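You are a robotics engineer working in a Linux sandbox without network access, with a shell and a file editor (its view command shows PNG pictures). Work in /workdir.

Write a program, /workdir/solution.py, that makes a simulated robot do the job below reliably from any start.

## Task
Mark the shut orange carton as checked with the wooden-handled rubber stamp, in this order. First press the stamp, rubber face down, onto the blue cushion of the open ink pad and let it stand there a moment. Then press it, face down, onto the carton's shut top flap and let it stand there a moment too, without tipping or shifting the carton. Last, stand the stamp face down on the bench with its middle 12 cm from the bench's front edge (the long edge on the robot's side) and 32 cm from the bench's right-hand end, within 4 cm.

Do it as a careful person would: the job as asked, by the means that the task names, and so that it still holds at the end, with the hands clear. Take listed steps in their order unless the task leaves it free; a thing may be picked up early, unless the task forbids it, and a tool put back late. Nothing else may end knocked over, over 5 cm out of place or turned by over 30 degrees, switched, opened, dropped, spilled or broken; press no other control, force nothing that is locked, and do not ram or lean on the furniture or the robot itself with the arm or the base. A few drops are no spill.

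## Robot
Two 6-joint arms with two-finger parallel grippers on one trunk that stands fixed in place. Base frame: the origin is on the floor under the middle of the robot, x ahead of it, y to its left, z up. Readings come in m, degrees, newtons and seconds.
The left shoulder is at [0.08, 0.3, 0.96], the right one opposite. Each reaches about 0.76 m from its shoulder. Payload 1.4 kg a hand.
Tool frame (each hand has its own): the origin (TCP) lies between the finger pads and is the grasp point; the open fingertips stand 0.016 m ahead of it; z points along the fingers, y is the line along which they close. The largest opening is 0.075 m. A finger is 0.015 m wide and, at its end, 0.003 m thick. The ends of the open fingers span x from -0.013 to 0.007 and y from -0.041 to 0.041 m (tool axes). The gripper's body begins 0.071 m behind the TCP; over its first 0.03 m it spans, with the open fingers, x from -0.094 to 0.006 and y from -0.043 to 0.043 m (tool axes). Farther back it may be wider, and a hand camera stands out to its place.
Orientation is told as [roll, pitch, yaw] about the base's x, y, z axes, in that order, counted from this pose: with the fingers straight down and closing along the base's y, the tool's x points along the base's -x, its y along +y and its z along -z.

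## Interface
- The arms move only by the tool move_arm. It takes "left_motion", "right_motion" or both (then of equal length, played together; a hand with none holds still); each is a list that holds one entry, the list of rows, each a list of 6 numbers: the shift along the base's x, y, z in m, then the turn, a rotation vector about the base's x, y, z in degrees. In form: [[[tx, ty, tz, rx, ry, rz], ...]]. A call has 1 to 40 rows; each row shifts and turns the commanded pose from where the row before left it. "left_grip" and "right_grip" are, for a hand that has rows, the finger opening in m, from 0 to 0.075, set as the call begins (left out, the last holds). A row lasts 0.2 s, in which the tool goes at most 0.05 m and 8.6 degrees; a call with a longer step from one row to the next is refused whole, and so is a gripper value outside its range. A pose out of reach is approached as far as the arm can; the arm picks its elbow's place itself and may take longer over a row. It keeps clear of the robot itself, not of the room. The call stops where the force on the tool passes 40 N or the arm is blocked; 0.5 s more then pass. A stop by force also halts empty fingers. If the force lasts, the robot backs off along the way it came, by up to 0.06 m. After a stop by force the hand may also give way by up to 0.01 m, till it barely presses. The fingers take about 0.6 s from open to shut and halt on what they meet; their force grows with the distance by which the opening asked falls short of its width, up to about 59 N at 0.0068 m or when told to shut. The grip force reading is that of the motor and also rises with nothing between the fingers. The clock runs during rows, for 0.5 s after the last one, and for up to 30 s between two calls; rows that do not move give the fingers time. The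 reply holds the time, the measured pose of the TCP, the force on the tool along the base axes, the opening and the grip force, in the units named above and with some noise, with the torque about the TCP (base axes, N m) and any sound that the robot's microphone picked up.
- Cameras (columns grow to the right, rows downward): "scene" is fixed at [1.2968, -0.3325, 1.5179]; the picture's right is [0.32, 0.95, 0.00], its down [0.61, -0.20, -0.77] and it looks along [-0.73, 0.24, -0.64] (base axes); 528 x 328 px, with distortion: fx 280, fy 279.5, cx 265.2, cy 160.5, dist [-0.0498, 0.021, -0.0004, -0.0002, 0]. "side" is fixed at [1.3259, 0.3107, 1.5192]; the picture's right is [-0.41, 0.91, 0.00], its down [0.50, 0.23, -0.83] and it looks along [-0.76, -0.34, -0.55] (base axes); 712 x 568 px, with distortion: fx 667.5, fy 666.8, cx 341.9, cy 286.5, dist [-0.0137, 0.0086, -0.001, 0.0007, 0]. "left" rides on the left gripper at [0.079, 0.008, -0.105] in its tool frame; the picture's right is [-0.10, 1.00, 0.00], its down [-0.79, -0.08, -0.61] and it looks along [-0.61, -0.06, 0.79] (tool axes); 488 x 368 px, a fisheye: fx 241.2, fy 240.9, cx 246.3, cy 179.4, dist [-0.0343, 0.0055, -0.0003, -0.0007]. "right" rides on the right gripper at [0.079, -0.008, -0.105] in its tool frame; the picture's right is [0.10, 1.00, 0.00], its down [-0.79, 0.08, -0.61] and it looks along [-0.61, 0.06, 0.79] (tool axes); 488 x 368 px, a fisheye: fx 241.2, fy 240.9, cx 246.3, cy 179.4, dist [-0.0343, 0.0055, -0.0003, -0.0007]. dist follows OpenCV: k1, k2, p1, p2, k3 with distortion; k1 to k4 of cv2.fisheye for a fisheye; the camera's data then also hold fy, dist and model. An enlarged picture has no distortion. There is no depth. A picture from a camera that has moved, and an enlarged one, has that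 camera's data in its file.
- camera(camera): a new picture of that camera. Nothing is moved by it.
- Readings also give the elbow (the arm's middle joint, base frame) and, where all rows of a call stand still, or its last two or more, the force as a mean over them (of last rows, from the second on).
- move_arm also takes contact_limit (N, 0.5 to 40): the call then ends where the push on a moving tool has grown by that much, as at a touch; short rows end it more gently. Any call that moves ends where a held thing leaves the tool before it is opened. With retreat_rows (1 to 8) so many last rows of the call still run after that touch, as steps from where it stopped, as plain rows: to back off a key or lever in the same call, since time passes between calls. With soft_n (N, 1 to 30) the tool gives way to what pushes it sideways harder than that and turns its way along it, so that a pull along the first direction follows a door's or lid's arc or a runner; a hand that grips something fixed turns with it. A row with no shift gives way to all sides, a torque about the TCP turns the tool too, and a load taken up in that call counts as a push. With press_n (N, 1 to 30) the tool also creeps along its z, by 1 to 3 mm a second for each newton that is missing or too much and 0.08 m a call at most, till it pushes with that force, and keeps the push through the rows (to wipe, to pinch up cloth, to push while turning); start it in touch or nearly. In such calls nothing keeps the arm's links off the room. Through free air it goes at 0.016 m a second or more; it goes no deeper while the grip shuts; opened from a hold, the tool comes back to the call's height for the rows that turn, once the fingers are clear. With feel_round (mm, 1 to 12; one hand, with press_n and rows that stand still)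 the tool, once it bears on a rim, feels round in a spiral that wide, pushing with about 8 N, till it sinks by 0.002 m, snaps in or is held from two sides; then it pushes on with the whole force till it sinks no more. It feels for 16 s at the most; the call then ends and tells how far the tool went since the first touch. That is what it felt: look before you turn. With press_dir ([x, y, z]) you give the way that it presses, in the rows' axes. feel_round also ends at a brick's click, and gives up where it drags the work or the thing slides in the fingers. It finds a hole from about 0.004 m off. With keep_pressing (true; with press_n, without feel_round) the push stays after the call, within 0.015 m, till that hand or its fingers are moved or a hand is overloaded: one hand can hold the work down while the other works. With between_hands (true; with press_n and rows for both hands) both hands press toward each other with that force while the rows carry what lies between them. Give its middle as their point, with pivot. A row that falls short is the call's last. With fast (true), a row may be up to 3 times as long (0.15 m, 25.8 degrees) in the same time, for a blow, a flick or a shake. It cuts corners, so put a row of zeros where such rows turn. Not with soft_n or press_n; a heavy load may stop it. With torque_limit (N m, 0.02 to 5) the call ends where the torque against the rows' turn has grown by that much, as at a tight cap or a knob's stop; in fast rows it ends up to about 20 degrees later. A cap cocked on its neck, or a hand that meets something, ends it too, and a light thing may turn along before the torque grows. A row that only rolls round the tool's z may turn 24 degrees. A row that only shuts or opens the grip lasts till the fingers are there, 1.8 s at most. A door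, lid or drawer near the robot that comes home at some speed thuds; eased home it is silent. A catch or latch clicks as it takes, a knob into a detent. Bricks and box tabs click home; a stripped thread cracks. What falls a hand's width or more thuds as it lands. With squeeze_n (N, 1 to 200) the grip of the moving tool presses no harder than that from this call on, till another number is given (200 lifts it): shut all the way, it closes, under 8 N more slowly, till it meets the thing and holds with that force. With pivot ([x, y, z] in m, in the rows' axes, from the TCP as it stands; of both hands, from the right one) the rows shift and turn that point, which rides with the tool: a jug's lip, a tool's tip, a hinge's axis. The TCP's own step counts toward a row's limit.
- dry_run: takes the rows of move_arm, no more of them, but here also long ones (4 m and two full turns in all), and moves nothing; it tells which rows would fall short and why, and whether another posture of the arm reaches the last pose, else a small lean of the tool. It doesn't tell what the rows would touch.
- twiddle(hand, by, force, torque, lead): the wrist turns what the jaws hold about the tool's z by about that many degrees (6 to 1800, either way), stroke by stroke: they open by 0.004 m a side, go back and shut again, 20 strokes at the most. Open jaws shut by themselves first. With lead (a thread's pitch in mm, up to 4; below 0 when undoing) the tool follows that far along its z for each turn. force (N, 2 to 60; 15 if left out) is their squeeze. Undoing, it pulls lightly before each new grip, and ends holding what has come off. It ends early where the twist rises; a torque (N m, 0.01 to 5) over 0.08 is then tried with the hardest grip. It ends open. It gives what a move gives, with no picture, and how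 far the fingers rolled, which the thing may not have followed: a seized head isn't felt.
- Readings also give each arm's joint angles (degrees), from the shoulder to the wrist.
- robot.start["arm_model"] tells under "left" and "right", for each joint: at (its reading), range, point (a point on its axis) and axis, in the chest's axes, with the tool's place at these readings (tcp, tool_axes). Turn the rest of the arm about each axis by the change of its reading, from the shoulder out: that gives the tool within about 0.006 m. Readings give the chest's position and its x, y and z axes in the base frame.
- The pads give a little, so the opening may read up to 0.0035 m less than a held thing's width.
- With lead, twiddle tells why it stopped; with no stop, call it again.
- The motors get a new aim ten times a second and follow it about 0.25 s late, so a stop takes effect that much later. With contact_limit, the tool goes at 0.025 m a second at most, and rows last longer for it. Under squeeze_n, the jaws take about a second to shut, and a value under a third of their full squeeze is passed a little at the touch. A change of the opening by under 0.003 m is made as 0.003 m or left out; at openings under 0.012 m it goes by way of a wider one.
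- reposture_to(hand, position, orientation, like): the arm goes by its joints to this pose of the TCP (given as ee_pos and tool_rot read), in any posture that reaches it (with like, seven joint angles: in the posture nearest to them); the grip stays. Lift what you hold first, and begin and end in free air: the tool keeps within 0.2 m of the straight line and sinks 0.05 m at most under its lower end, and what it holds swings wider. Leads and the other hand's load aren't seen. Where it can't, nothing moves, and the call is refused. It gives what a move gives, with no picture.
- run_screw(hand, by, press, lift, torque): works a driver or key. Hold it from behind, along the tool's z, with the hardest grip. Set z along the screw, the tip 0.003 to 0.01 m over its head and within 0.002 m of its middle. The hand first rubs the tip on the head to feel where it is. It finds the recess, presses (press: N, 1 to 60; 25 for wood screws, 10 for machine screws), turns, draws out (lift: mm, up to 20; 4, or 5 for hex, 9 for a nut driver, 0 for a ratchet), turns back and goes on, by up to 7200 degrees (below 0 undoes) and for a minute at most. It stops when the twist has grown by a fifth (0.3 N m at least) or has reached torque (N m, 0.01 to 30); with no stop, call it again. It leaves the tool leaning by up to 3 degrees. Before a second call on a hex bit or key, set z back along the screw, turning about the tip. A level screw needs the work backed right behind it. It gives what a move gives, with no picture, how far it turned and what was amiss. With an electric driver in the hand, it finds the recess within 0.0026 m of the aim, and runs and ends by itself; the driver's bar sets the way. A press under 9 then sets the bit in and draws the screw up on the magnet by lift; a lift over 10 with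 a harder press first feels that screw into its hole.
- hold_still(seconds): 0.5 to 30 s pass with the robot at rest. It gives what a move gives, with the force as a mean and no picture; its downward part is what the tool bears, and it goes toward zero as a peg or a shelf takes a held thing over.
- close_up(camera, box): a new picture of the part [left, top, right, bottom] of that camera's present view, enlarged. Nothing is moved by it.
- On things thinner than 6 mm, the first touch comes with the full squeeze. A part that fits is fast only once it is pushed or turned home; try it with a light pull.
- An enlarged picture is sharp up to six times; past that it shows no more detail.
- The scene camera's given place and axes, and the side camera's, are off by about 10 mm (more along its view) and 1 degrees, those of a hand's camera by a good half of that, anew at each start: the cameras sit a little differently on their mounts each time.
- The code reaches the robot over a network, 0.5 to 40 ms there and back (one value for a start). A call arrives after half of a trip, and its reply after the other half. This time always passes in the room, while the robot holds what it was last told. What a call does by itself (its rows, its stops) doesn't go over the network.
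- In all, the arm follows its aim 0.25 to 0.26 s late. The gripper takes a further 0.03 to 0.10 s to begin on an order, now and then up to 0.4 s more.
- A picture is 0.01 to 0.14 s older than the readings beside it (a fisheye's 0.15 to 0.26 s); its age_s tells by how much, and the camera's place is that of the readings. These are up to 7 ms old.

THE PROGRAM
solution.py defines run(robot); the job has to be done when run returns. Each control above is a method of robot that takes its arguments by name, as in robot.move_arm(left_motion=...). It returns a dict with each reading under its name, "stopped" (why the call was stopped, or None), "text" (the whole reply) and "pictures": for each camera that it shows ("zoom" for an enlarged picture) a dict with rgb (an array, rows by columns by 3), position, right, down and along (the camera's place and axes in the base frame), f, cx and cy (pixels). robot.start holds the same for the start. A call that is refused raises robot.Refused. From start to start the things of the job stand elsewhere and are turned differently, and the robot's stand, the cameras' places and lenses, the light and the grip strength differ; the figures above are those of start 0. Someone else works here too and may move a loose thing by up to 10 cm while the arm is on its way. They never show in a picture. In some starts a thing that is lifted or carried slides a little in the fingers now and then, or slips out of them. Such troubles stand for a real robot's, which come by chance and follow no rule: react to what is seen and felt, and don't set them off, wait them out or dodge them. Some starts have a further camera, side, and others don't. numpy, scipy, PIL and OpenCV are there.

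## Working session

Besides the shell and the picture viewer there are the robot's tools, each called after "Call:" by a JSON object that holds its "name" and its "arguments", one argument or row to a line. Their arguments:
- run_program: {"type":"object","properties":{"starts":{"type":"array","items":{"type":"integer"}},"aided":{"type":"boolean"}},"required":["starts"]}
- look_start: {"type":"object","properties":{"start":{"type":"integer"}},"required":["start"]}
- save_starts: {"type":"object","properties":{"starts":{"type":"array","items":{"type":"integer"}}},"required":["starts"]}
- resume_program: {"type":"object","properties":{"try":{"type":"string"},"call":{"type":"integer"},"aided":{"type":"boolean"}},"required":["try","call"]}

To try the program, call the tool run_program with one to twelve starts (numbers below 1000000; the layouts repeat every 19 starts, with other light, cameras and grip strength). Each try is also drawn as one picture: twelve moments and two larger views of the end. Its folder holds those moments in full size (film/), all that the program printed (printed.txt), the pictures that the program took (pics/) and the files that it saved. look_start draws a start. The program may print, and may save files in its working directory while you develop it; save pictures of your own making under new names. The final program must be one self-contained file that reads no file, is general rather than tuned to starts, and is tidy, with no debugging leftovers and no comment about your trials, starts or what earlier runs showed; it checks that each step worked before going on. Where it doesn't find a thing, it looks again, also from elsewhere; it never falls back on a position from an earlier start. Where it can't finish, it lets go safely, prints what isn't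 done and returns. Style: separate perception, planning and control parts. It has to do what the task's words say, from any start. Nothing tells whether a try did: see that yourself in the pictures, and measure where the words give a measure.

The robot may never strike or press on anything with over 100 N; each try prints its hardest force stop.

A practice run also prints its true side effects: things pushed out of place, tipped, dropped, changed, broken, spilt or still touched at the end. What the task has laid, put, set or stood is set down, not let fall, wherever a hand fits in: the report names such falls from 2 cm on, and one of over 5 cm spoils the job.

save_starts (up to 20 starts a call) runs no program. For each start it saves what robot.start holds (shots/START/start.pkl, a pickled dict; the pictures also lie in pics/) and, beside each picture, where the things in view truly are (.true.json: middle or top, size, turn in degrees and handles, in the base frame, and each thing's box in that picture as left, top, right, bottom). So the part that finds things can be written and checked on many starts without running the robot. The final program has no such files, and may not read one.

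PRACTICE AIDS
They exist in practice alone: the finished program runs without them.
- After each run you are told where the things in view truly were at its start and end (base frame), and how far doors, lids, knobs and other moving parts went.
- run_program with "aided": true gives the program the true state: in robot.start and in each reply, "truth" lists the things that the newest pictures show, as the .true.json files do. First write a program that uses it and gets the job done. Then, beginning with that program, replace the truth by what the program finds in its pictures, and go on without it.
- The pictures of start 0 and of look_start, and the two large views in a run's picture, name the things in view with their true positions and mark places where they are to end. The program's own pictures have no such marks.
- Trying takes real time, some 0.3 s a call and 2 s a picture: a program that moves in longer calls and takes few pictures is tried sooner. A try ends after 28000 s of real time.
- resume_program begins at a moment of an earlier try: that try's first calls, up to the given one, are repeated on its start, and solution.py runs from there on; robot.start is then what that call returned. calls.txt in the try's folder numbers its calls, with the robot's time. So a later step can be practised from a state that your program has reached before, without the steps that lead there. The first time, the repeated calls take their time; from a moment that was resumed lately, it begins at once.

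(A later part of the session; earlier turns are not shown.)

```bash
cd /workdir && ls && wc -l src/*.py && cat solution.py && cat src/a_geometry.py
```

```text
__pycache__
build.sh
calls.py
dev.py
devrun.py
ed.py
err.py
fing.py
fitshape.py
grid.py
hooks.py
idk.py
lag.py
layouts.json
lib0.py
main.py
main_old.py
mont.py
ov.py
p0.py
pics
prof.py
reach.py
replay.py
runs
shots
showlog.py
solution.py
src
start0
stats.py
summ.py
t9.py
t9b.py
tab.py
tc.py
tcar.py
tcush.py
tfalse.py
tmoved.py
tnear.py
toff.py
tplan.py
tre.py
troute.py
tsnap.py
tsurvey.py
ttrack.py
v
  152 src/a_geometry.py
  525 src/b_perception.py
  362 src/c_planning.py
  519 src/d_control.py
 1558 total
import sys; sys.path.insert(0,'/workdir')
import devrun, hooks, main as m
def run(robot):
    devrun.run(robot, hook=hooks.by_layout({3:hooks.drop(1,.1), 10:hooks.drop(2,.25), 13:hooks.drop(1,.5), 16:hooks.drop(2,.3)}))
"""Ink a rubber stamp, stamp the carton's top flap, and stand the stamp at its place on the bench.

Perception  finds the things by colour and fits their shapes to the outlines in the pictures.
Planning    picks hand, grasp and way from the arms' reach and the room that is free.
Control     moves the soft arms, feels for touch, presses, and runs the job step by step.

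Lengths are in metres, angles in radians unless a name or a remark says otherwise.
"""
import contextlib
import itertools
from dataclasses import dataclass

import cv2
import numpy as np
from scipy import ndimage
from scipy.spatial.transform import Rotation

# ======================================================================================
# Geometry, and the shapes of the things
# ======================================================================================

DEG = np.pi / 180
UP = np.array([0.0, 0.0, 1.0])
FINGERS_DOWN = np.diag([-1.0, 1.0, -1.0])
HANDS = ("left", "right")


def unit(v):
    return v / np.linalg.norm(v, axis=-1, keepdims=True)


def turn(vector):
    """Rotation matrix of a rotation vector."""
    return cv2.Rodrigues(np.asarray(vector, float))[0]


def turn_vector(matrix):
    return Rotation.from_matrix(matrix).as_rotvec()


def spin(axis, angles):
    """Rotation matrices about the axis 'x', 'y' or 'z'."""
    angles = np.asarray(angles, float)
    i, j = {"x": (1, 2), "y": (2, 0), "z": (0, 1)}[axis]
    rot = np.tile(np.eye(3), angles.shape + (1, 1))
    rot[..., i, i] = rot[..., j, j] = np.cos(angles)
    rot[..., j, i] = np.sin(angles)
    rot[..., i, j] = -np.sin(angles)
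    return rot


def hand_axes(heading, tilt, roll=0.0):
    """Tool axes for fingers that lean from straight down towards a heading."""
    return spin("z", heading) @ spin("y", -tilt) @ FINGERS_DOWN @ spin("z", roll)


@dataclass
class Pose:
    """A place and its axes (the columns of rot); both may hold stacks of them."""
    pos: np.ndarray
    rot: np.ndarray

    def __matmul__(self, other):
        return Pose(self.pos + (self.rot @ other.pos[..., None])[..., 0], self.rot @ other.rot)

    def __getitem__(self, index):
        return Pose(self.pos[index], self.rot[index])

    def inverse(self):
        back = np.swapaxes(self.rot, -1, -2)
        return Pose(-(back @ self.pos[..., None])[..., 0], back)

    def place(self, points):
        points = np.asarray(points, float)
        if points.ndim == 1:
            return self.pos + self.rot @ points
        return self.pos[..., None, :] + points @ np.swapaxes(self.rot, -1, -2)

    def local(self, points):
        return (points - self.pos) @ self.rot

    def shifted(self, shift):
        pos = self.pos + shift
        return Pose(pos, np.broadcast_to(self.rot, pos.shape + (3,)))

    def turned(self, vector, pivot):
        rot = turn(vector)
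        return Pose(pivot + rot @ (self.pos - pivot), rot @ self.rot)

    @property
    def yaw(self):
        return np.arctan2(self.rot[1, 0], self.rot[0, 0])

    @property
    def lean(self):
        return np.arccos(min(1.0, self.rot[2, 2]))


def level_pose(pos, yaw=0.0):
    return Pose(np.asarray(pos, float), spin("z", yaw))


def box(half_x, half_y, low, high):
    return np.array(list(itertools.product((-half_x, half_x), (-half_y, half_y), (low, high))))


def rounded_box(half_x, half_y, low, high, radius):
    normals = unit(np.array([[1, 0, 0], [0, 1, 0], [0, 0, 1], [1, 1, 0], [1, 0, 1], [0, 1, 1]], float))
    return np.vstack([box(half_x - x, half_y - y, low + z, high - z) for x, y, z in radius * (1 - normals)])


def lathe(profile):
    angles = np.linspace(0, 2 * np.pi, 24, endpoint=False)
    return np.vstack([np.c_[r * np.cos(angles), r * np.sin(angles), np.full(24, z)] for z, r in profile])


@dataclass(eq=False)
class Shape:
    """How a thing looks. Its origin is the middle of the face that stamps or is stamped."""
    name: str
    parts: list          # corner points of its convex parts
    middle: np.ndarray   # of what shows in its colour
    hues: tuple          # degrees
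    saturation: float    # the least
    fill: float          # the least share of its outline that shows in its colour
    rests: list          # its poses at rest, over a point of the bench


KNOB = np.array([0.0, 0.0, 0.0625])
STAMP = Shape(
    "stamp",
    [rounded_box(0.031, 0.016, 0.004, 0.018, 0.003),
     lathe([(0.017, 0.0088), (0.037, 0.0072)]),
     lathe([(0.037, 0.0072), (0.044, 0.0093), (0.049, 0.012), (0.056, 0.0147), (0.059, 0.0156), (0.062, 0.0159),
            (0.068, 0.0152), (0.071, 0.0139), (0.0735, 0.0115), (0.076, 0.0072), (0.0785, 0.0005)])],
    np.array([0, 0, 0.033]), (20, 40), 0.28, 0.5,
    [level_pose(0 * UP), level_pose(0.19 * UP), Pose(0.016 * UP, spin("x", 90 * DEG)),
     Pose(0.035 * UP, spin("y", 108 * DEG))])
CUSHION = Shape("ink pad", [box(0.0507, 0.0317, -0.0005, 0.0)], np.zeros(3), (208, 238), 0.17, 0.55,
                [level_pose(0.014 * UP)])
CARTON = Shape("carton", [box(0.0335, 0.0335, -0.19, 0.0)], np.array([0, 0, -0.05]), (5.5, 18), 0.4, 0.2,
               [level_pose(0.19 * UP)])
SHAPES = (STAMP, CUSHION, CARTON)
STAMP_SOLID = STAMP.parts + [box(0.0285, 0.0135, 0.0, 0.004)]      # with its rubber
STAMP_WOOD = np.vstack([np.linspace(0.35 * KNOB, KNOB, 40), np.linspace([-0.025, 0, 0.018], [0.025, 0, 0.018], 25)])
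PAD_CASE = box(0.056, 0.109, -0.014, 0.003)          # with its open lid on either side

FROM_FRONT, FROM_END = 0.12, 0.32                    # where the stamp is to stand at the end
USUAL_BENCH_HEIGHT = 0.76                            # where the search for the bench's top begins
WORK_AREA = np.array([[0.1, -0.6], [1.0, 0.6]])      # x, y: all that the arms might reach
```

```bash
cd /workdir && cat src/c_planning.py
```

```text
# ======================================================================================
# Planning
# ======================================================================================

JOINTS = [0, 1, 3, 4, 5, 6]                          # of the seven readings; the third never moves
GRIP_POINT = np.array([-0.0065, 0.0, 0.001])         # where the knob's middle is held, in tool axes
WIDE_OPEN, KNOB_WIDTH = 0.075, 0.031
TRUNK = box(0.14, 0.42, 0.0, 0.92)
BESIDE_CARTON = box(0.1, 0.1, -0.19, 0.0)            # the carton tips easily, so it is better passed above
YAWS = np.arange(0, 360, 5) * DEG
HALF = len(YAWS) // 2                                # the stamp is the same after half a turn
RELAY_COST = 8.0


class Linkage:
    """One arm's kinematics. Its tool poses are the true ones: as read, turned by the hand's skew."""
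    WRIST = 0.074
    TCP = np.array([0.044, 0.0, 0.166])              # from the wrist's centre

    def __init__(self, start, hand):
        model = start["arm_model"][hand]
        points = np.array(model["point"])[JOINTS] + start["chest position"]
        upper, fore = np.diff(points[1:4], axis=0)
        self.hand = hand
        self.base = np.r_[points[0, :2], points[1, 2]]
        self.shoulder = np.linalg.norm(points[1] - self.base)
        self.upper, self.fore = np.linalg.norm(upper), np.linalg.norm(fore)
        self.straight = model["at"][JOINTS[2]] * DEG - np.arccos(unit(upper) @ unit(fore))
        self.low, self.high = np.array(model["range"])[JOINTS].T * DEG
        self.low[2] = self.straight + 5 * DEG
        self.skew = np.eye(3)
        self.mount = self.read(start).inverse() @ camera_pose(start["pictures"][hand])

    def read(self, readings):
        rot = Rotation.from_euler("xyz", readings[f"{self.hand}_tool_rot"], degrees=True).as_matrix()
        return Pose(np.array(readings[f"{self.hand}_ee_pos"], float), rot @ FINGERS_DOWN @ self.skew)

    def chain(self, joints):
        """The elbow, the forearm's end, the wrist's centre with its axes, and the tool."""
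        q = np.moveaxis(np.asarray(joints), -1, 0)
        swing = spin("z", -q[0])
        upper, fore, wrist = (swing @ spin("y", pitch)
                              for pitch in (q[1], q[1] + q[2] - self.straight, q[1] + q[2] + q[3] - np.pi))
        elbow = self.base + self.shoulder * swing[..., 0] + self.upper * upper[..., 2]
        end = elbow + self.fore * fore[..., 2]
        centre = end - self.WRIST * wrist[..., 2]
        rot = wrist @ spin("x", q[4] - np.pi / 2) @ FINGERS_DOWN @ spin("z", -q[5])
        return elbow, end, Pose(centre, wrist), Pose(centre + rot @ self.TCP, rot @ self.skew)

    def tool(self, joints):
        return self.chain(joints)[-1]

    def solve(self, tool, least_bend=0.0):
        """The joint angles for tool poses; out of reach, they lie beyond the joints' ranges.

        A pose that needs a straighter elbow than least_bend is drawn in on the level.
        """
        rot = tool.rot @ self.skew.T
        centre = tool.pos - rot @ self.TCP - self.base
        swing = np.arctan2(centre[..., 1], centre[..., 0])
        rot = spin("z", -swing) @ rot
        side = np.arcsin(np.clip(rot[..., 1, 2], -1, 1))
        tilt = np.arctan2(rot[..., 0, 2], -rot[..., 2, 2])
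        rest = np.swapaxes(spin("y", -tilt) @ spin("x", side) @ FINGERS_DOWN, -1, -2) @ rot
        out = np.hypot(centre[..., 0], centre[..., 1]) - self.shoulder - self.WRIST * np.sin(tilt)
        up = centre[..., 2] + self.WRIST * np.cos(tilt)
        squares, product = self.upper ** 2 + self.fore ** 2, 2 * self.upper * self.fore
        out = np.minimum(out, np.sqrt(np.maximum(squares + product * np.cos(least_bend) - up ** 2, 0)))
        bend = np.arccos(np.clip((out ** 2 + up ** 2 - squares) / product, -1, 1))
        lift = np.arctan2(out, up) - np.arctan2(self.fore * np.sin(bend), self.upper + self.fore * np.cos(bend))
        elbow = bend + self.straight
        return np.stack([-swing, lift, elbow, np.pi - tilt - lift - elbow, side + np.pi / 2,
                         -np.arctan2(rest[..., 1, 0], rest[..., 1, 1])], -1)

    def nearest(self, tool):
        """Joint angles well within range that keep the tool poses' height, and their place and turn if they can."""
        for _ in range(5):
            joints = np.clip(self.solve(tool, 18 * DEG), self.low + 6 * DEG, self.high - 6 * DEG)
            tool = Pose(tool.pos, self.tool(joints).rot)
        return joints

    def margins(self, joints):
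        """How far each joint is from its limits; for the elbow, each millimetre of reach left counts as 1.3 degrees."""
        margins = np.minimum(joints - self.low, self.high - joints)
        reach_left = (self.upper + self.fore) * (1 - np.cos((joints[..., 2] - self.straight) / 2))
        margins[..., 2] = np.minimum(margins[..., 2], 1300 * DEG * (reach_left - 0.004))
        return margins

    def rise_rates(self, joints, point):
        """How fast a point of the tool rises as each joint turns."""
        return (self.tool(joints + 1e-4 * np.eye(6)).place(point)[:, 2] - self.tool(joints).place(point)[2]) / 1e-4

    def spheres(self, joints, opening, stamp=None):
        """Centres and radii of balls that cover the hand, the forearm and a held stamp (in tool axes)."""
        camera = np.array([0.083, 0.008 if self.hand == "left" else -0.008, -0.111])
        balls = [(*camera, 0.02), (0.03, 0, -0.135, 0.02), (-0.044, 0, -0.125, 0.035)]
        for side in (-1, 1):
            y = side * opening / 2
            balls += [(-0.003, y + side * 0.002, 0.007, 0.01), (-0.01, y + side * 0.008, -0.02, 0.017),
                      (-0.03, y + side * 0.008, -0.052, 0.033), (-0.044, side * 0.025, -0.085, 0.045)]
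        if stamp is not None:
            balls += [(*stamp.place([x, 0, 0.018]), 0.018) for x in (-0.018, 0.018)]
        balls = np.array(balls)
        elbow, end, wrist, tool = self.chain(joints)
        links = np.stack([wrist.pos, wrist.place([0.05, 0, 0]), end, 0.7 * end + 0.3 * elbow,
                          0.4 * end + 0.6 * elbow, elbow], -2)
        return np.concatenate([tool.place(balls[:, :3]), links], -2), np.r_[balls[:, 3], 0.04, 0.04, [0.05] * 4]


def box_distance(corners, pose, points):
    low, high = corners.min(0), corners.max(0)
    beyond = np.abs(pose.local(points) - (low + high) / 2) - (high - low) / 2
    return np.linalg.norm(np.maximum(beyond, 0), axis=-1) + np.minimum(beyond.max(-1), 0)


@dataclass
class Scene:
    """What is known of the bench. A stamp that is in a hand is not among the things."""
    things: dict
    height: float
    corner: Pose = None
    clutter: Clutter = None
    overview: Picture = None     # the scene camera's picture of all this

    def on_bench(self, from_front, from_end):
        return np.r_[self.corner.place([from_front, from_end, 0])[:2], self.height]

    def crowding(self, centres, radii, berth, mind_stamp=True):
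        """0 where the balls keep a berth all round, 1 for each thing they touch, and more if they cut in."""
        gaps = [(centres[..., 2] - self.height, 1), (box_distance(TRUNK, level_pose(np.zeros(3)), centres), 1)]
        for shape, corners, care in ((CARTON, CARTON.parts[0], 1.5), (CUSHION, PAD_CASE, 0.7),
                                     (STAMP, np.vstack(STAMP.parts), 1)):
            if shape in self.things and (mind_stamp or shape is not STAMP):
                gaps.append((box_distance(corners, self.things[shape], centres), care))
        total = sum(np.maximum(0, 1 - (gap - radii).min(-1) / (care * berth)) ** 2 for gap, care in gaps)
        if self.clutter:
            total = total + 0.3 * np.clip(1 - (self.clutter.distance(centres) - radii).min(-1) / berth, 0, 1.6) ** 2
        return total

    def free_spots(self):
        """Bare places near the robot where the stamp can wait for another grasp."""
        spots = np.array([self.on_bench(x, y) for x in (0.07, 0.14, 0.21) for y in np.arange(0.08, 0.6, 0.08)])
        free = np.linalg.norm(spots - self.on_bench(FROM_FRONT, FROM_END), axis=1) > 0.075
        free &= self.clutter.distance(spots + 0.01 * UP) > 0.055
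        free &= box_distance(PAD_CASE, self.things[CUSHION], spots) > 0.045
        free &= box_distance(CARTON.parts[0], self.things[CARTON], spots) > 0.07
        return [level_pose(spot) for spot in spots[free]]


@dataclass(eq=False)
class Station:
    """Somewhere the stamp is stood: on a thing, or on the bench."""
    task: str
    thing: Shape
    force: float         # newtons with which it is pressed down
    leeway: float        # how far off the middle it may stand
    regrasp_cost: float

    def place(self, scene):
        return scene.things[self.thing] if self.thing else level_pose(scene.on_bench(FROM_FRONT, FROM_END))

    def miss(self, scene, offset=0.0):
        return np.linalg.norm((scene.things[STAMP].pos - offset - self.place(scene).pos)[:2])

    def yaw_costs(self, scene):
        off = np.abs((YAWS[:HALF] - self.place(scene).yaw + np.pi / 2) % np.pi - np.pi / 2)
        if self.thing is CUSHION:
            return np.where(off < 16 * DEG, (off / (10 * DEG)) ** 2, np.inf)
        return 0.3 * np.sin(2 * off) ** 2 * (self.thing is CARTON)


INK = Station("ink the stamp on the pad", CUSHION, 8.0, 0.01, 3.0)
MARK = Station("stamp the carton", CARTON, 8.0, 0.015, np.inf)
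PUT_AWAY = Station("stand the stamp at its place on the bench", None, 0.0, 0.025, 0.0)
RELAY = Station("set the stamp down to take it anew", None, 0.0, 0.03, 0.0)


def stand_off(tool, share=1.0):
    """Where the open hand is clear of the knob, before and after a grasp."""
    return tool.shifted(share * (0.025 * UP - 0.045 * tool.rot[..., 2]))


def strain(scene, linkage, tools, opening, stamp=None, mind_stamp=False):
    """The cost of holding the tool at these poses: infinite out of reach or against something."""
    joints = linkage.solve(tools)
    margins = linkage.margins(joints)
    cost = np.full(joints.shape[:-1], np.inf)
    within = margins.min(-1) > 3 * DEG
    if within.any():
        joints, margins = joints[within], margins[within]
        centres, radii = linkage.spheres(joints, opening, stamp)
        crowding = scene.crowding(centres, radii, 0.025, mind_stamp)
        carton_gap = (box_distance(CARTON.parts[0], scene.things[CARTON], centres) - radii).min(-1)
        wary = 2.5 * np.maximum(0, 1 - carton_gap / 0.15) ** 2
        awkward = 0.25 * ((joints[:, 4] - np.pi / 2) ** 2 + joints[:, 5] ** 2)
        near_limit = 4 * (np.maximum(0, 1 - margins / (25 * DEG)) ** 2).sum(-1)
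        cost[within] = np.where(crowding < 1.5, 8 * crowding + wary + awkward + near_limit, np.inf)
    return cost


def grasp_costs(scene, linkage, tools):
    """The cost of having the knob between the fingers at these poses, with the ways in and out."""
    slant = 0.6 * (1 + tools.rot[..., 2, 2]) + 3 * tools.rot[..., 2, 1] ** 2
    return (slant + 0.6 * strain(scene, linkage, tools, WIDE_OPEN)
            + 0.2 * strain(scene, linkage, tools.shifted(0.025 * UP), KNOB_WIDTH)
            + 0.2 * strain(scene, linkage, stand_off(tools), WIDE_OPEN))


def tools_at(knob, axes):
    return Pose(knob - axes @ GRIP_POINT, axes)


GRASPS = tools_at(KNOB, np.array([hand_axes(0, tilt * DEG, roll * DEG) for tilt in (*range(-60, 50, 10), *range(50, 76, 5))
                                  for roll in ((0, -25, 25) if tilt > 40 else (0,))]))


@dataclass
class Option:
    """One place to stand the stamp next, with its costs."""
    station: Station
    place: Pose
    reach: np.ndarray    # by grasp and hand's heading
    rest: np.ndarray     # of all that follows, by grasp, stamp's turn in the hand, and stamp's yaw


class Itinerary:
    """The cheapest ways through the stations that are left, for each grasp and each turn of the stamp in it.

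    The grasps are those of GRASPS for either hand, and then the special ones: (linkage, tool poses in the
    stamp's axes). A grasp can be changed where the stamp stands on the pad or on a free spot of the bench.
    """

    def __init__(self, scene, stations, linkages, special=()):
        self.scene = scene
        self.groups = [(linkage, GRASPS) for linkage in linkages] + list(special)
        self.grasps = [(linkage, tools[i]) for linkage, tools in self.groups for i in range(len(tools.pos))]
        self.usual = len(linkages) * len(GRASPS.pos)
        spots = [(spot, self.reach(spot)) for spot in scene.free_spots()]
        self.holding = np.zeros((len(self.grasps), HALF))
        for station in reversed(stations):
            reach = self.reach(station.place(scene))
            rest = np.minimum(self.holding[:, :, None], station.regrasp_cost + self.afresh(reach))
            self.options = [Option(station, station.place(scene), reach, rest + station.yaw_costs(scene))]
            self.holding = self.cheapest(self.options)
            self.options += [Option(RELAY, spot, reach, np.broadcast_to(RELAY_COST + self.afresh(reach), rest.shape))
                             for spot, reach in spots]
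            self.holding = self.cheapest(self.options)

    def reach(self, place):
        stamps = level_pose(place.pos, YAWS)
        return np.vstack([grasp_costs(self.scene, linkage, stamps @ tools[:, None]) for linkage, tools in self.groups])

    @staticmethod
    def by_turn_and_yaw(reach):
        folded = np.minimum(reach[:, :HALF], reach[:, HALF:])
        return folded[:, np.add.outer(np.arange(HALF), np.arange(HALF)) % HALF]

    def afresh(self, reach):
        """The cost to finish with a new grasp of the stamp standing there, by its yaw."""
        return (self.by_turn_and_yaw(reach) + self.holding[:, :, None])[:self.usual].min((0, 1))

    def cheapest(self, options):
        return np.min([(self.by_turn_and_yaw(option.reach) + option.rest).min(2) for option in options], 0)


def lying_grasps(scene, linkage, stamp):
    """Tool poses that pinch the knob of a lying stamp, with the hand and its camera's view clear of the block."""
    along = np.arctan2(stamp.rot[1, 2], stamp.rot[0, 2])
    axes = np.array([hand_axes(along + turned * DEG, tilt * DEG)
                     for turned in (-20, -10, 0, 10, 20, 160, 170, 180, 190, 200) for tilt in range(-60, 61, 10)])
    tools = tools_at(stamp.place(KNOB) - 0.002 * axes[..., 2], axes)
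    centres, radii = linkage.spheres(linkage.solve(tools), WIDE_OPEN)
    view = np.linspace(stamp.place(KNOB), (tools @ linkage.mount).pos, 20, axis=1)
    clear = ((box_distance(STAMP.parts[0], stamp, centres) - radii).min(-1) > 0) \
        & (box_distance(STAMP.parts[0], stamp, view).min(-1) > 0.003)
    return tools[clear & np.isfinite(grasp_costs(scene, linkage, tools))]


def hanging(stamp, tools):
    """The stamp in the axes of tools that hold its knob loosely, once it has swung down between their pads."""
    hinge, handle = tools.rot[..., 1], stamp.rot[:, 2]
    angles = np.arctan2(np.cross(handle, UP) @ hinge.T, handle[2] - (hinge @ handle) * hinge[..., 2])
    back = np.swapaxes(tools.rot, -1, -2)
    rot = spin("y", angles) @ back @ stamp.rot
    return Pose((back @ (stamp.place(KNOB) - tools.pos)[..., None])[..., 0] - rot @ KNOB, rot)


def choose_grasp(scene, stations, linkages, present=None):
    """The arm and tool pose with which to take the stamp, or None; present is a pair that is already there."""
    stamp = scene.things[STAMP]
    if stamp.lean < 45 * DEG:
        special = [(present[0], present[1][None])] if present else []
    else:
        special = [(linkage, lying_grasps(scene, linkage, stamp)) for linkage in linkages]
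    plan = Itinerary(scene, stations, linkages, [(linkage, hanging(stamp, tools).inverse()) for linkage, tools in special])
    choices = [(linkage, tools[i], 0.0 if present else cost) for linkage, tools in special
               for i, cost in enumerate(grasp_costs(scene, linkage, tools))]
    choices = [(linkage, tool, cost + rest) for (linkage, tool, cost), rest in zip(choices, plan.holding[plan.usual:, 0])]
    if stamp.lean < 45 * DEG:
        turns = (np.arange(len(YAWS)) - round(stamp.yaw / YAWS[1])) % HALF
        costs = (plan.reach(stamp) + plan.holding[:, turns])[:plan.usual] + INK.regrasp_cost * bool(present)
        grasp, heading = np.unravel_index(costs.argmin(), costs.shape)
        linkage, tool = plan.grasps[grasp]
        choices.append((linkage, level_pose(stamp.pos, YAWS[heading]) @ tool, costs.min()))
    return min((choice for choice in choices if np.isfinite(choice[2])), key=lambda choice: choice[2], default=None)


def choose_placing(scene, stations, linkages, holder, in_hand):
    """The station at which to stand the held stamp next and the stamp's pose there, or None."""
    plan = Itinerary(scene, stations, linkages, [(holder, in_hand.inverse()[None])])
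    choices = []
    for option in plan.options:
        costs = option.reach[-1] + np.tile(option.rest[-1, 0], 2)
        if np.isfinite(costs.min()):
            choices.append((option.station, level_pose(option.place.pos, YAWS[costs.argmin()]), costs.min()))
    return min(choices, key=lambda choice: choice[2], default=None)


def choose_viewpoint(scene, linkage, near, points, steep, picture, opening, stamp):
    """Joint angles, a little above and behind a tool pose, from which the hand's camera sees the points well.

    A steeper view counts as better up to a sine of steep. The picture, any one of that camera, tells which
    pixels the hand and its load hide.
    """
    ahead = unit(near.rot @ [-0.61, 0, 0.79] * [1, 1, 0] + 1e-6)
    left = np.cross(UP, ahead)
    poses = [near.turned(dip * DEG * left, near.pos).shifted(up * UP - back * ahead + aside * left)
             for dip in (-10, 0, 10, 20, 30) for up in (0.05, 0.08, 0.11) for back in (0, 0.04, 0.08, 0.12)
             for aside in (-0.06, -0.03, 0, 0.03, 0.06)]
    tools = Pose(np.array([pose.pos for pose in poses]), np.array([pose.rot for pose in poses]))
    cameras = tools @ linkage.mount
    local = (points - cameras.pos[:, None]) @ cameras.rot
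    seen = np.mean([picture.sample(picture.hidden, local + [0, slack, 0])[1].mean(1) for slack in (-0.008, 0.008)], 0)
    steepness = np.minimum(unit(cameras.pos - points.mean(0))[:, 2], steep)
    away = np.linalg.norm(tools.pos - near.pos, axis=1) + 0.2 * np.linalg.norm(turn_vector(tools.rot @ near.rot.T), axis=1)
    costs = 0.3 * strain(scene, linkage, tools, opening, stamp, True) - 6 * seen - 3 * steepness + 10 * away
    return linkage.solve(tools[costs.argmin()]) if np.isfinite(costs.min()) else linkage.nearest(stand_off(near))


def choose_route(scene, linkage, start, goal, opening, stamp=None):
    """Joint angles to pass through, raised and drawn back as far as it takes to keep clear of things."""
    def detours(joints):
        tool = linkage.tool(joints)
        inward = unit((linkage.base - tool.pos) * [1, 1, 0])
        shifts = np.array([up * UP + back * inward for up in (0.02, 0.06, 0.12, 0.19, 0.26) for back in (0, 0.07, 0.14)])
        return np.vstack([joints, linkage.nearest(tool.shifted(shifts))])

    def cost(one, other):
        centres, radii = linkage.spheres(np.linspace(one, other, 16, axis=-2), opening, stamp)
        steps = np.linalg.norm(np.diff(centres, axis=-3), axis=-1).max(-1)
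        crowding = scene.crowding(centres, radii, 0.035) ** 2
        toll = 100 * crowding
        if CARTON in scene.things:
            gap = (box_distance(BESIDE_CARTON, scene.things[CARTON], centres) - radii).min(-1)
            toll = toll + 2 * np.clip(1 - gap / 0.035, 0, 1)
        return (steps * (1 + toll[..., 1:] + toll[..., :-1])).sum(-1)

    first, last = detours(start), detours(goal)
    costs = cost(start, first)[:, None] + cost(*np.broadcast_arrays(first[:, None], last[None])) + cost(last, goal)
    i, j = np.unravel_index(costs.argmin(), costs.shape)
    return [first[i], last[j], goal]
```

```bash
cd /workdir && head -c 28000 src/d_control.py
```

```text
# ======================================================================================
# Control
# ======================================================================================

STIFFNESS = np.array([80.0, 80.0, 80.0, 10.0, 10.0, 10.0])            # of the joints, N m a radian
FRICTION = np.array([0.15, 0.45, 0.35, 0.35, 0.28, 0.28]) * DEG       # a joint trails its aim by this at least
ROW_SHIFT, ROW_TURN, MOST_ROWS = 0.045, 8 * DEG, 40
SQUEEZE, LOOSE, TOUCH = 40.0, 5.0, 3.5               # newtons
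LET_GO = 0.052                                       # the opening that leaves the knob free
DEEPEST_AIM = 0.068                                  # below the tool; much more counts as a blocked arm
MOMENT = 2.0                                         # seconds
MOST_SETBACKS = 10

# Hand poses above all that stands on the bench: position, heading and tilt in degrees.
PARKED = {"left": ((0.27, 0.44, 1.07), 30, 20), "right": ((0.27, -0.44, 1.07), -30, 20)}
FACING_WALL = {"left": [((0.45, 0.18, 1.1), -20, 65), ((0.42, 0.33, 1.14), 5, 80), ((0.4, 0.1, 1.14), -45, 75)],
               "right": [((0.42, -0.33, 1.12), -5, 65), ((0.45, -0.18, 1.14), 20, 80), ((0.38, -0.42, 1.14), -35, 75)]}
LOOKOUTS = {"left": [((0.34, 0.22, 1.07), -20, 14), ((0.4, 0.17, 1.11), -25, 27)],
            "right": [((0.3, -0.3, 1.07), 10, 14), ((0.35, -0.22, 1.11), 30, 25)]}
MORE_LOOKOUTS = {"left": [((0.38, 0.38, 1.1), 10, 22), ((0.46, 0.04, 1.12), -20, 35)],
                 "right": [((0.4, -0.36, 1.1), 15, 22), ((0.33, -0.04, 1.1), 35, 22)]}


class Setback(Exception):
    """A step went otherwise than meant. The job then looks round and goes on from what it finds."""


class Replan(Setback):
    """A step can't go on as planned, but where the things are is still known."""


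class Arm:
    """Moves one arm by its joint angles, and keeps track of what it was last told."""

    def __init__(self, robot, hand):
        self.robot, self.hand = robot, hand
        self.linkage = Linkage(robot.start, hand)
        self.readings = robot.start
        self.aim, self.aim_is_exact = self.joints, False
        self.calibrated = False
        self.offset = np.zeros(3)                    # of its own reckoning, near the stamp's last place
        self.stamp = None                            # a held stamp's pose in tool axes

    @property
    def tool(self):
        return self.linkage.read(self.readings)

    @property
    def joints(self):
        return self.linkage.solve(self.tool)

    @property
    def opening(self):
        return self.readings[f"{self.hand}_gripper_width"]

    @property
    def face_height(self):
        return (self.tool @ self.stamp).pos[2]

    def posed(self, position, heading, tilt):
        return self.linkage.nearest(Pose(np.array(position), hand_axes(heading * DEG, tilt * DEG) @ self.linkage.skew))

    def picture(self, data):
        picture = Picture(data, self.tool @ self.linkage.mount, self.hand, self.tool)
        picture.hide(gripper_parts(self.opening), self.tool)
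        return picture

    def look(self):
        return self.picture(self.robot.camera(camera=self.hand)["pictures"][self.hand])

    def check(self):
        stopped = self.readings["stopped"]
        if stopped:
            self.aim, self.aim_is_exact = self.joints, False
        if self.stamp is not None and self.opening < 0.01:
            self.stamp = None
            raise Setback("the stamp has slipped out of the fingers")
        if stopped:
            raise Setback(f"the {self.hand} arm was stopped: {stopped}")

    def play(self, rows, **options):
        for first in range(0, len(rows), MOST_ROWS):
            self.readings = self.robot.move_arm(
                **{f"{self.hand}_motion": [rows[first:first + MOST_ROWS].tolist()]}, **options)
            self.check()

    def move(self, *waypoints, pace=1.0):
        """Pass through these joint angles, easing in and out."""
        def steps(joints):
            tools = self.linkage.tool(joints)
            return np.diff(tools.pos, axis=0), turn_vector(tools.rot[1:] @ np.swapaxes(tools.rot[:-1], 1, 2))

        corners = np.vstack([self.aim, *waypoints])
        path = np.linspace(corners[:-1], corners[1:], 20, axis=1).reshape(-1, 6)
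        shifts, turns = steps(path)
        effort = np.hypot(np.linalg.norm(shifts, axis=1) / ROW_SHIFT, np.linalg.norm(turns, axis=1) / ROW_TURN)
        effort = np.r_[0, np.cumsum(effort + 1e-9)]
        phase = np.linspace(0, 1, 2 + int(1.5 * effort[-1] / pace))
        eased = effort[-1] * phase ** 2 * (3 - 2 * phase)
        shifts, turns = steps(np.array([np.interp(eased, effort, angles) for angles in path.T]).T)
        self.aim = corners[-1]
        self.play(np.vstack([np.c_[shifts, turns / DEG], np.zeros(6)]))

    def make_aim_exact(self):
        """Rows are steps from the robot's own aim, which only an absolute move makes known. For free air."""
        if not self.aim_is_exact:
            tool = self.linkage.tool(self.aim)
            turned = Rotation.from_matrix(tool.rot @ self.linkage.skew.T @ FINGERS_DOWN).as_euler("xyz", degrees=True)
            self.readings = self.robot.reposture_to(hand=self.hand, position=tool.pos.tolist(), orientation=turned.tolist(),
                                                    like=np.insert(self.aim / DEG, 2, 0).tolist())
            self.aim_is_exact = True
            self.check()

    def lead(self, goal):
        """The aim that brings the joints to these angles against their friction."""
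        way = np.sign(goal - self.joints)
        lag = np.clip(way * (self.aim - self.joints), FRICTION, 4 * FRICTION)
        return np.where(np.abs(goal - self.joints) > 0.07 * DEG, goal + way * lag, self.aim)

    def reach(self, tool, within=0.002, pace=0.3):
        """Bring the tool itself, not just its aim, to a pose close by."""
        goal = self.linkage.solve(tool)
        if (goal < self.linkage.low - 2 * DEG).any() or (goal > self.linkage.high).any():
            raise Replan(f"the {self.hand} arm can't reach far enough")
        for _ in range(3):
            miss = self.tool.inverse() @ tool
            if np.linalg.norm(miss.pos * [0.7, 1, 0.7]) < within and np.linalg.norm(turn_vector(miss.rot)) < DEG:
                break
            self.move(self.lead(goal), pace=pace)

    def rise(self, height, pace=0.4):
        """Go straight up, drawing in only where the arm's reach ends."""
        self.move(*self.linkage.nearest(self.tool.shifted(np.outer([0.25, 0.5, 0.75, 1], height * UP))), pace=pace)

    def open(self, opening):
        self.stamp = None
        self.play(np.zeros((3, 6)), **{f"{self.hand}_grip": opening})

    def shut(self):
        """Close the fingers. Their jolt frees the joints, so the aim is first set to where they are."""
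        self.move(self.joints)
        self.play(np.zeros((8, 6)), **{f"{self.hand}_grip": 0.0}, squeeze_n=SQUEEZE)

    def squeeze(self, force):
        self.play(np.zeros((4, 6)), squeeze_n=force, **{f"{self.hand}_grip": 0.0})

    def lift(self):
        """Lift the stamp. One that lies is held loosely meanwhile, so that it swings upright under its knob."""
        start, stamp = self.tool.pos[2], self.tool @ self.stamp
        if stamp.lean < 45 * DEG:
            self.rise(0.06)
        else:
            self.squeeze(LOOSE)
            self.rise(0.11, pace=0.25)
            self.squeeze(SQUEEZE)
            self.stamp = hanging(self.tool @ self.stamp, self.tool)
        if self.tool.pos[2] < start + 0.025:
            raise Setback("the stamp doesn't come up")

    def wait(self, seconds):
        self.readings = self.robot.hold_still(seconds=seconds)
        self.check()

    def yielding(self):
        """The change of aim with which the stamp presses one newton harder straight down, and how far
        that would lower it in free air. Merely aiming lower would also shove it sideways."""
        rates = self.linkage.rise_rates(self.joints, self.stamp.pos)
        return -rates / STIFFNESS, (rates ** 2 / STIFFNESS).sum()

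    def bears(self):
        """Whether the held stamp stands on something: it takes a light push without sinking."""
        per_newton, give = self.yielding()
        start, force, step = self.face_height, 0.0, 0.004
        primed = self.lead(self.joints + 0.3 * per_newton) - 0.3 * per_newton
        while force < TOUCH:
            force = min(TOUCH, force + step / give)
            self.move(primed + force * per_newton, pace=0.2)
            if start - self.face_height > 0.0055:
                return False
            step *= 1.4
        return True

    def touch_down(self, tool, gap, deepest):
        """Lower the stamp from a gap above where this tool pose would set it, till it bears."""
        face = (tool @ self.stamp).pos[2]
        while gap > -deepest:
            self.reach(tool.shifted(gap * UP), pace=0.2)
            if self.bears():
                return
            gap = min(self.face_height - face + 0.001, gap - 0.003)
        raise Setback("there is nothing under the stamp")

    def press(self, force):
        """Press the standing stamp down for a moment, then ease off."""
        per_newton, give = self.yielding()
        depth = self.tool.pos[2] - self.linkage.tool(self.aim).pos[2]
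        more = min(force - TOUCH, (DEEPEST_AIM - depth) / give)
        if force:
            self.move(self.aim + max(more, 0) * per_newton, pace=0.3)
            self.wait(MOMENT)
        self.move(self.joints + 0.4 * per_newton, pace=0.4)


class Job:
    def __init__(self, robot):
        self.robot = robot
        self.arms = {hand: Arm(robot, hand) for hand in HANDS}
        self.linkages = [arm.linkage for arm in self.arms.values()]
        self.scene = Scene({}, USUAL_BENCH_HEIGHT)
        self.todo = [INK, MARK, PUT_AWAY]
        self.busy = None                             # the arm that holds the stamp or has its fingers round it

    @property
    def holding(self):
        return self.busy is not None and self.busy.stamp is not None

    # ---- getting about

    def travel(self, arm, goal):
        route = choose_route(self.scene, arm.linkage, arm.aim, goal, arm.opening, arm.stamp)
        arm.move(*route, pace=1.0 if arm.stamp is None else 0.7)

    def park(self, arm):
        goal = arm.posed(*(PARKED[arm.hand] if arm.stamp is None else LOOKOUTS[arm.hand][-1]))
        if np.abs(goal - arm.aim).max() > DEG:
            self.travel(arm, goal)
        arm.make_aim_exact()

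    def withdraw(self):
        """Take the open hand away from the standing stamp."""
        arm, self.busy = self.busy, None
        arm.open(WIDE_OPEN)
        arm.move(*(arm.linkage.nearest(stand_off(arm.tool, share)) for share in (0.3, 0.7, 1.3)), pace=0.4)

    # ---- looking

    def calibrate(self, arm):
        """Find from the fingertips where the hand's camera truly sits."""
        arm.calibrated = True
        for pose in FACING_WALL[arm.hand]:
            self.travel(arm, arm.posed(*pose))
            uv, _ = arm.picture(self.robot.start["pictures"][arm.hand]).project(arm.tool.place(FINGERTIPS))
            data = self.zoom(arm.hand, uv.min(0) - [35, 45], uv.max(0) + [35, 50])
            mount = find_mount(Picture(data), arm.linkage.mount)
            if mount:
                arm.linkage.mount = mount
                return
        print(f"The {arm.hand} camera's place could not be checked.")

    def zoom(self, camera, top_left, bottom_right):
        box = [int(edge) for edge in (*top_left, *bottom_right)]
        return self.robot.close_up(camera=camera, box=box)["pictures"]["zoom"]

    def overview(self, camera):
        """A fixed camera's picture of the bench, with the arms masked out."""
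        whole = Picture(self.robot.start["pictures"][camera])
        uv = np.clip(whole.project(box(0.34, 0.4, 0.0, 0.2) + [0.54, 0.04, USUAL_BENCH_HEIGHT])[0], 0, whole.size - 1)
        picture = Picture(self.zoom(camera, uv.min(0), uv.max(0)))
        for arm in self.arms.values():
            picture.hide_spheres(*arm.linkage.spheres(arm.joints, arm.opening, arm.stamp))
        return picture

    def look_round(self, thorough):
        """Pictures of the whole bench from both hands and, with the arms parked, from the fixed cameras."""
        pictures = []
        for arm in self.arms.values():
            self.park(arm)
        for hand, arm in self.arms.items():
            for pose in LOOKOUTS[hand] + MORE_LOOKOUTS[hand] * thorough:
                self.travel(arm, arm.posed(*pose))
                pictures.append(arm.look())
                if arm.stamp is not None:
                    pictures[-1].hide(STAMP_SOLID, arm.tool @ arm.stamp)
            self.park(arm)
        return pictures + [self.overview(camera) for camera in ("side", "scene") if camera in self.robot.start["pictures"]]

    def survey(self):
        """Find the things and the bench's corner anew; if one is missing, look from more places.

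        Returns those that have served their turn and are no longer to be seen.
        """
        needed = [STAMP] + [station.thing for station in self.todo]
        shapes = [shape for shape in SHAPES if shape is not STAMP or not self.holding]
        for thorough in (False, True):
            pictures = self.look_round(thorough)
            groups = {shape: agreeing([sighting for picture in pictures
                                       for sighting in detect(picture, shape, self.scene.height)]) for shape in shapes}
            unseen = [shape for shape in shapes if len(groups[shape]) < (1 if thorough else 2)]
            missing = [shape.name for shape in unseen if shape in needed or not thorough]
            if missing:
                continue
            things, height, skews = adjust(pictures, {shape: group for shape, group in groups.items() if group},
                                           self.scene.height, (1 if self.scene.corner else 3) * DEG)
            corner = self.scene.corner or find_corner(pictures, height, things[CARTON].pos)
            if corner:
                self.scene = Scene({**self.scene.things, **things}, height, corner, Clutter(pictures, height), pictures[-1])
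                for linkage in self.linkages:
                    linkage.skew = linkage.skew @ turn(skews[linkage.hand])
                return unseen
            missing = ["bench's corner"]
        raise Setback(f"can't see the {' or the '.join(missing)}")

    def relocate(self, picture, shape, doubt):
        """Put a thing where a close picture shows it, which has to be about where it was."""
        was = self.scene.things[shape]
        if shape is STAMP:
            seen, anchor = find_resting_stamp(picture, was, doubt), KNOB
        else:
            seen, anchor = track(picture, shape, was, doubt, 1.5 * DEG, 6 * DEG), np.zeros(3)
        if seen is None or np.linalg.norm(seen.place(anchor) - was.place(anchor)) > 0.035:
            self.look_nearby(picture, shape)
        tipped = turn_vector(seen.rot @ was.rot.T)
        if np.linalg.norm(tipped[:2]) > 12 * DEG:
            raise Setback(f"the {shape.name} is askew")
        rot = spin("z", tipped[2]) @ was.rot
        self.scene.things[shape] = Pose(seen.place(anchor) - rot @ anchor, rot)

    def look_nearby(self, picture, shape):
        """Search all of a picture for a thing that isn't where it was. The step ends either way."""
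        was = self.scene.things[shape].place(shape.middle)
        found = [sighting for sighting in detect(picture, shape, self.scene.height)
                 if sighting.score > 0.7 and 0.015 < np.linalg.norm(sighting.middle - was) < 0.16]
        if not found:
            raise Setback(f"the {shape.name} isn't where it was")
        self.scene.things[shape] = at_rest([max(found, key=lambda sighting: sighting.score)], self.scene.height)
        raise Replan(f"the {shape.name} has been moved")

    def look_with_stamp(self, arm):
        """A picture with the held stamp masked out, and whether it has shown how the stamp sits in the fingers."""
        picture = arm.look()
        seen = find_held_stamp(picture, arm.tool @ arm.stamp)
        if seen:
            arm.stamp = arm.tool.inverse() @ seen
        picture.hide(STAMP_SOLID, arm.tool @ arm.stamp)
        return picture, seen is not None

    def go_and_see(self, arm, near, shape):
        """Go near a tool pose to where the hand's camera has a good view of a thing."""
        if has_moved(self.scene.overview, self.overview("scene"), CARTON, self.scene.things[CARTON]):
            raise Setback("the carton has been moved")
        corners = np.maximum(np.vstack(shape.parts), -0.05)
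        points = self.scene.things[shape].place(corners[::1 + len(corners) // 30])
        picture = arm.picture(self.robot.start["pictures"][arm.hand])
        if arm.stamp is not None:
            picture.hide(STAMP_SOLID, arm.tool @ arm.stamp)
        steep = 0.6 if self.scene.things[shape].lean < 45 * DEG else 0.85
        self.travel(arm, choose_viewpoint(self.scene, arm.linkage, near, points, steep, picture, arm.opening, arm.stamp))
        self.relocate(arm.look() if arm.stamp is None else self.look_with_stamp(arm)[0], shape, 0.012)

    # ---- handling the stamp

    def approach(self, arm, tool):
        """Bring the open fingers round the knob, by sight."""
        from_knob = tool.shifted(-self.scene.things[STAMP].place(KNOB))

        def goal():
            return from_knob.shifted(self.scene.things[STAMP].place(KNOB))

        self.go_and_see(arm, tool, STAMP)
        arm.reach(stand_off(goal()), within=0.006, pace=0.5)
        self.relocate(arm.look(), STAMP, 0.006)
        self.busy = arm
        arm.reach(goal())
        self.relocate(arm.look(), STAMP, 0.004)
        return goal()

    def take(self):
        """Grasp the stamp's knob in the way that suits the stations ahead, and lift it."""
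        stamp, arm = self.scene.things[STAMP], self.busy
        present = arm and (arm.linkage, tools_at(stamp.place(KNOB), arm.tool.rot))
        choice = choose_grasp(self.scene, self.todo, self.linkages, present)
        if choice is None:
            raise Setback("no grasp leads on from where the stamp is")
        linkage, tool, _ = choice
        if not (arm and linkage is arm.linkage and np.allclose(tool.rot, arm.tool.rot)):
            if arm:
                self.withdraw()
            if arm and linkage is not arm.linkage:
                self.park(arm)
            arm = self.arms[linkage.hand]
            close_to_goal = PUT_AWAY.miss(self.scene) < 0.07
            tool = self.approach(arm, tool)
            arm.offset = (self.scene.things[STAMP].pos - stamp.pos) * [1, 1, 0] * close_to_goal
        arm.reach(tool, within=0.0015)
        before = arm.tool.inverse() @ self.scene.things[STAMP]
        arm.shut()
        if abs(arm.opening - KNOB_WIDTH) > 0.007:
            raise Setback("the fingers have missed the knob")
        arm.stamp = before.shifted([0, -before.place(KNOB)[1], 0])
        del self.scene.things[STAMP]
        arm.lift()
        self.look_with_stamp(arm)

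    def line_up(self, arm, station, stamp):
        """Hold the stamp level a little above its place, by sight. Returns the tool pose that would set it down."""
        planned = station.place(self.scene)

        def goal():
            place = station.place(self.scene)
            turned = place.yaw - planned.yaw if station is INK else 0.0
            return level_pose(stamp.pos + place.pos - planned.pos, stamp.yaw + turned) @ arm.stamp.inverse()

        if station.thing:
            self.go_and_see(arm, goal(), station.thing)
        else:
            self.travel(arm, arm.linkage.nearest(goal().shifted(0.05 * UP)))
        gap = 0.025
        for _ in range(5):
            before = goal()
            arm.reach(before.shifted(gap * UP), within=0.004, pace=0.4)
            picture, in_sight = self.look_with_stamp(arm)
            if not in_sight:
                gap = 0.04 - gap
                continue
            if station.thing:
                self.relocate(picture, station.thing, 0.005)
            change = before.inverse() @ goal()
            if np.linalg.norm(change.pos) < 0.008 and np.linalg.norm(turn_vector(change.rot)) < 6 * DEG:
                return goal()
        raise Setback("the stamp won't come to rest over its place")

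    def put(self):
        """Stand the held stamp at the next station, or on a free spot for another grasp, and let go of it."""
        arm = self.busy
        choice = choose_placing(self.scene, self.todo, self.linkages, arm.linkage, arm.stamp)
        if choice is None:
            self.lay_down()
            raise Setback("the stamp couldn't be stood anywhere with that grasp")
        station, stamp, _ = choice
        offset = arm.offset * (station is PUT_AWAY)
        tool = self.line_up(arm, station, stamp.shifted(offset))
        arm.touch_down(tool, *((0.004, 0.012) if station.thing else (0.012, 0.03)))
        arm.press(station.force)
        self.scene.things[STAMP] = level_pose((arm.tool @ arm.stamp).pos, (arm.tool @ arm.stamp).yaw)
        arm.open(LET_GO)
        arm.wait(MOMENT)
        self.relocate(arm.look(), STAMP, 0.004)
        if station is not RELAY:
            if station.miss(self.scene, offset) > station.leeway:
                print(f"Once more, as the stamp stands off the middle: {station.task}.")
            else:
                self.todo.remove(station)

    # ---- the whole

    def get_clear(self):
        """Out of whatever a setback has left the hand in."""
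        if self.holding:
            self.busy.rise(0.05)
        elif self.busy:
            self.withdraw()

    def check_result(self):
        self.withdraw()
        if CARTON in self.survey():
            print("Not as it should be: the carton is no longer seen standing.")
        if self.scene.things[STAMP].lean > 10 * DEG or PUT_AWAY.miss(self.scene) > PUT_AWAY.leeway:
            self.todo.append(PUT_AWAY)

    def prepare(self):
        for arm in self.arms.values():
            if not arm.calibrated:
                arm.rise(0.14, pace=0.8)
                self.calibrate(arm)
                self.park(arm)

    def work(self):
        for _ in range(8):
            if not self.holding:
                self.take()
            self.put()
            if not self.todo:
                self.check_result()
            if not self.todo:
                return
        raise Setback("the stamp keeps missing its place")

    def lay_down(self):
        """As a last resort, lower the held stamp onto the bench however it hangs, and let go."""
        arm, place = self.busy, PUT_AWAY.place(self.scene).pos
        towards = place - arm.linkage.base
        tool = tools_at(place + KNOB, hand_axes(np.arctan2(towards[1], towards[0]), 45 * DEG))
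        self.travel(arm, arm.linkage.nearest(tool.shifted(0.05 * UP)))
        arm.touch_down(tool, 0.02, 0.05)
        arm.open(LET_GO)

    def give_up(self):
        """Leave the stamp on the bench, standing if that can be done, and take the hands away."""
        not_done, self.todo = self.todo, [PUT_AWAY]
        for step in (self.put, self.lay_down, self.lay_down):
            with contextlib.suppress(Setback, self.robot.Refused):
                if self.holding:
                    self.get_clear()
                    step()
        for arm in self.arms.values():
            with contextlib.suppress(Setback, self.robot.Refused):
                self.get_clear()
                self.park(arm)
        print("Not done: " + "; ".join(station.task for station in not_done or [PUT_AWAY]) + ".")

    def run(self):
        trouble = None
        for _ in range(MOST_SETBACKS):
            try:
                self.get_clear()
                if not isinstance(trouble, Replan):
                    self.prepare()
                    self.survey()
                self.work()
                print("The carton is stamped, and the stamp stands at its place.")
                return
            except (Setback, self.robot.Refused) as setback:
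                trouble = setback
                print(f"Setback: {setback}.")
        self.give_up()


def run(robot):
    Job(robot).run()
```

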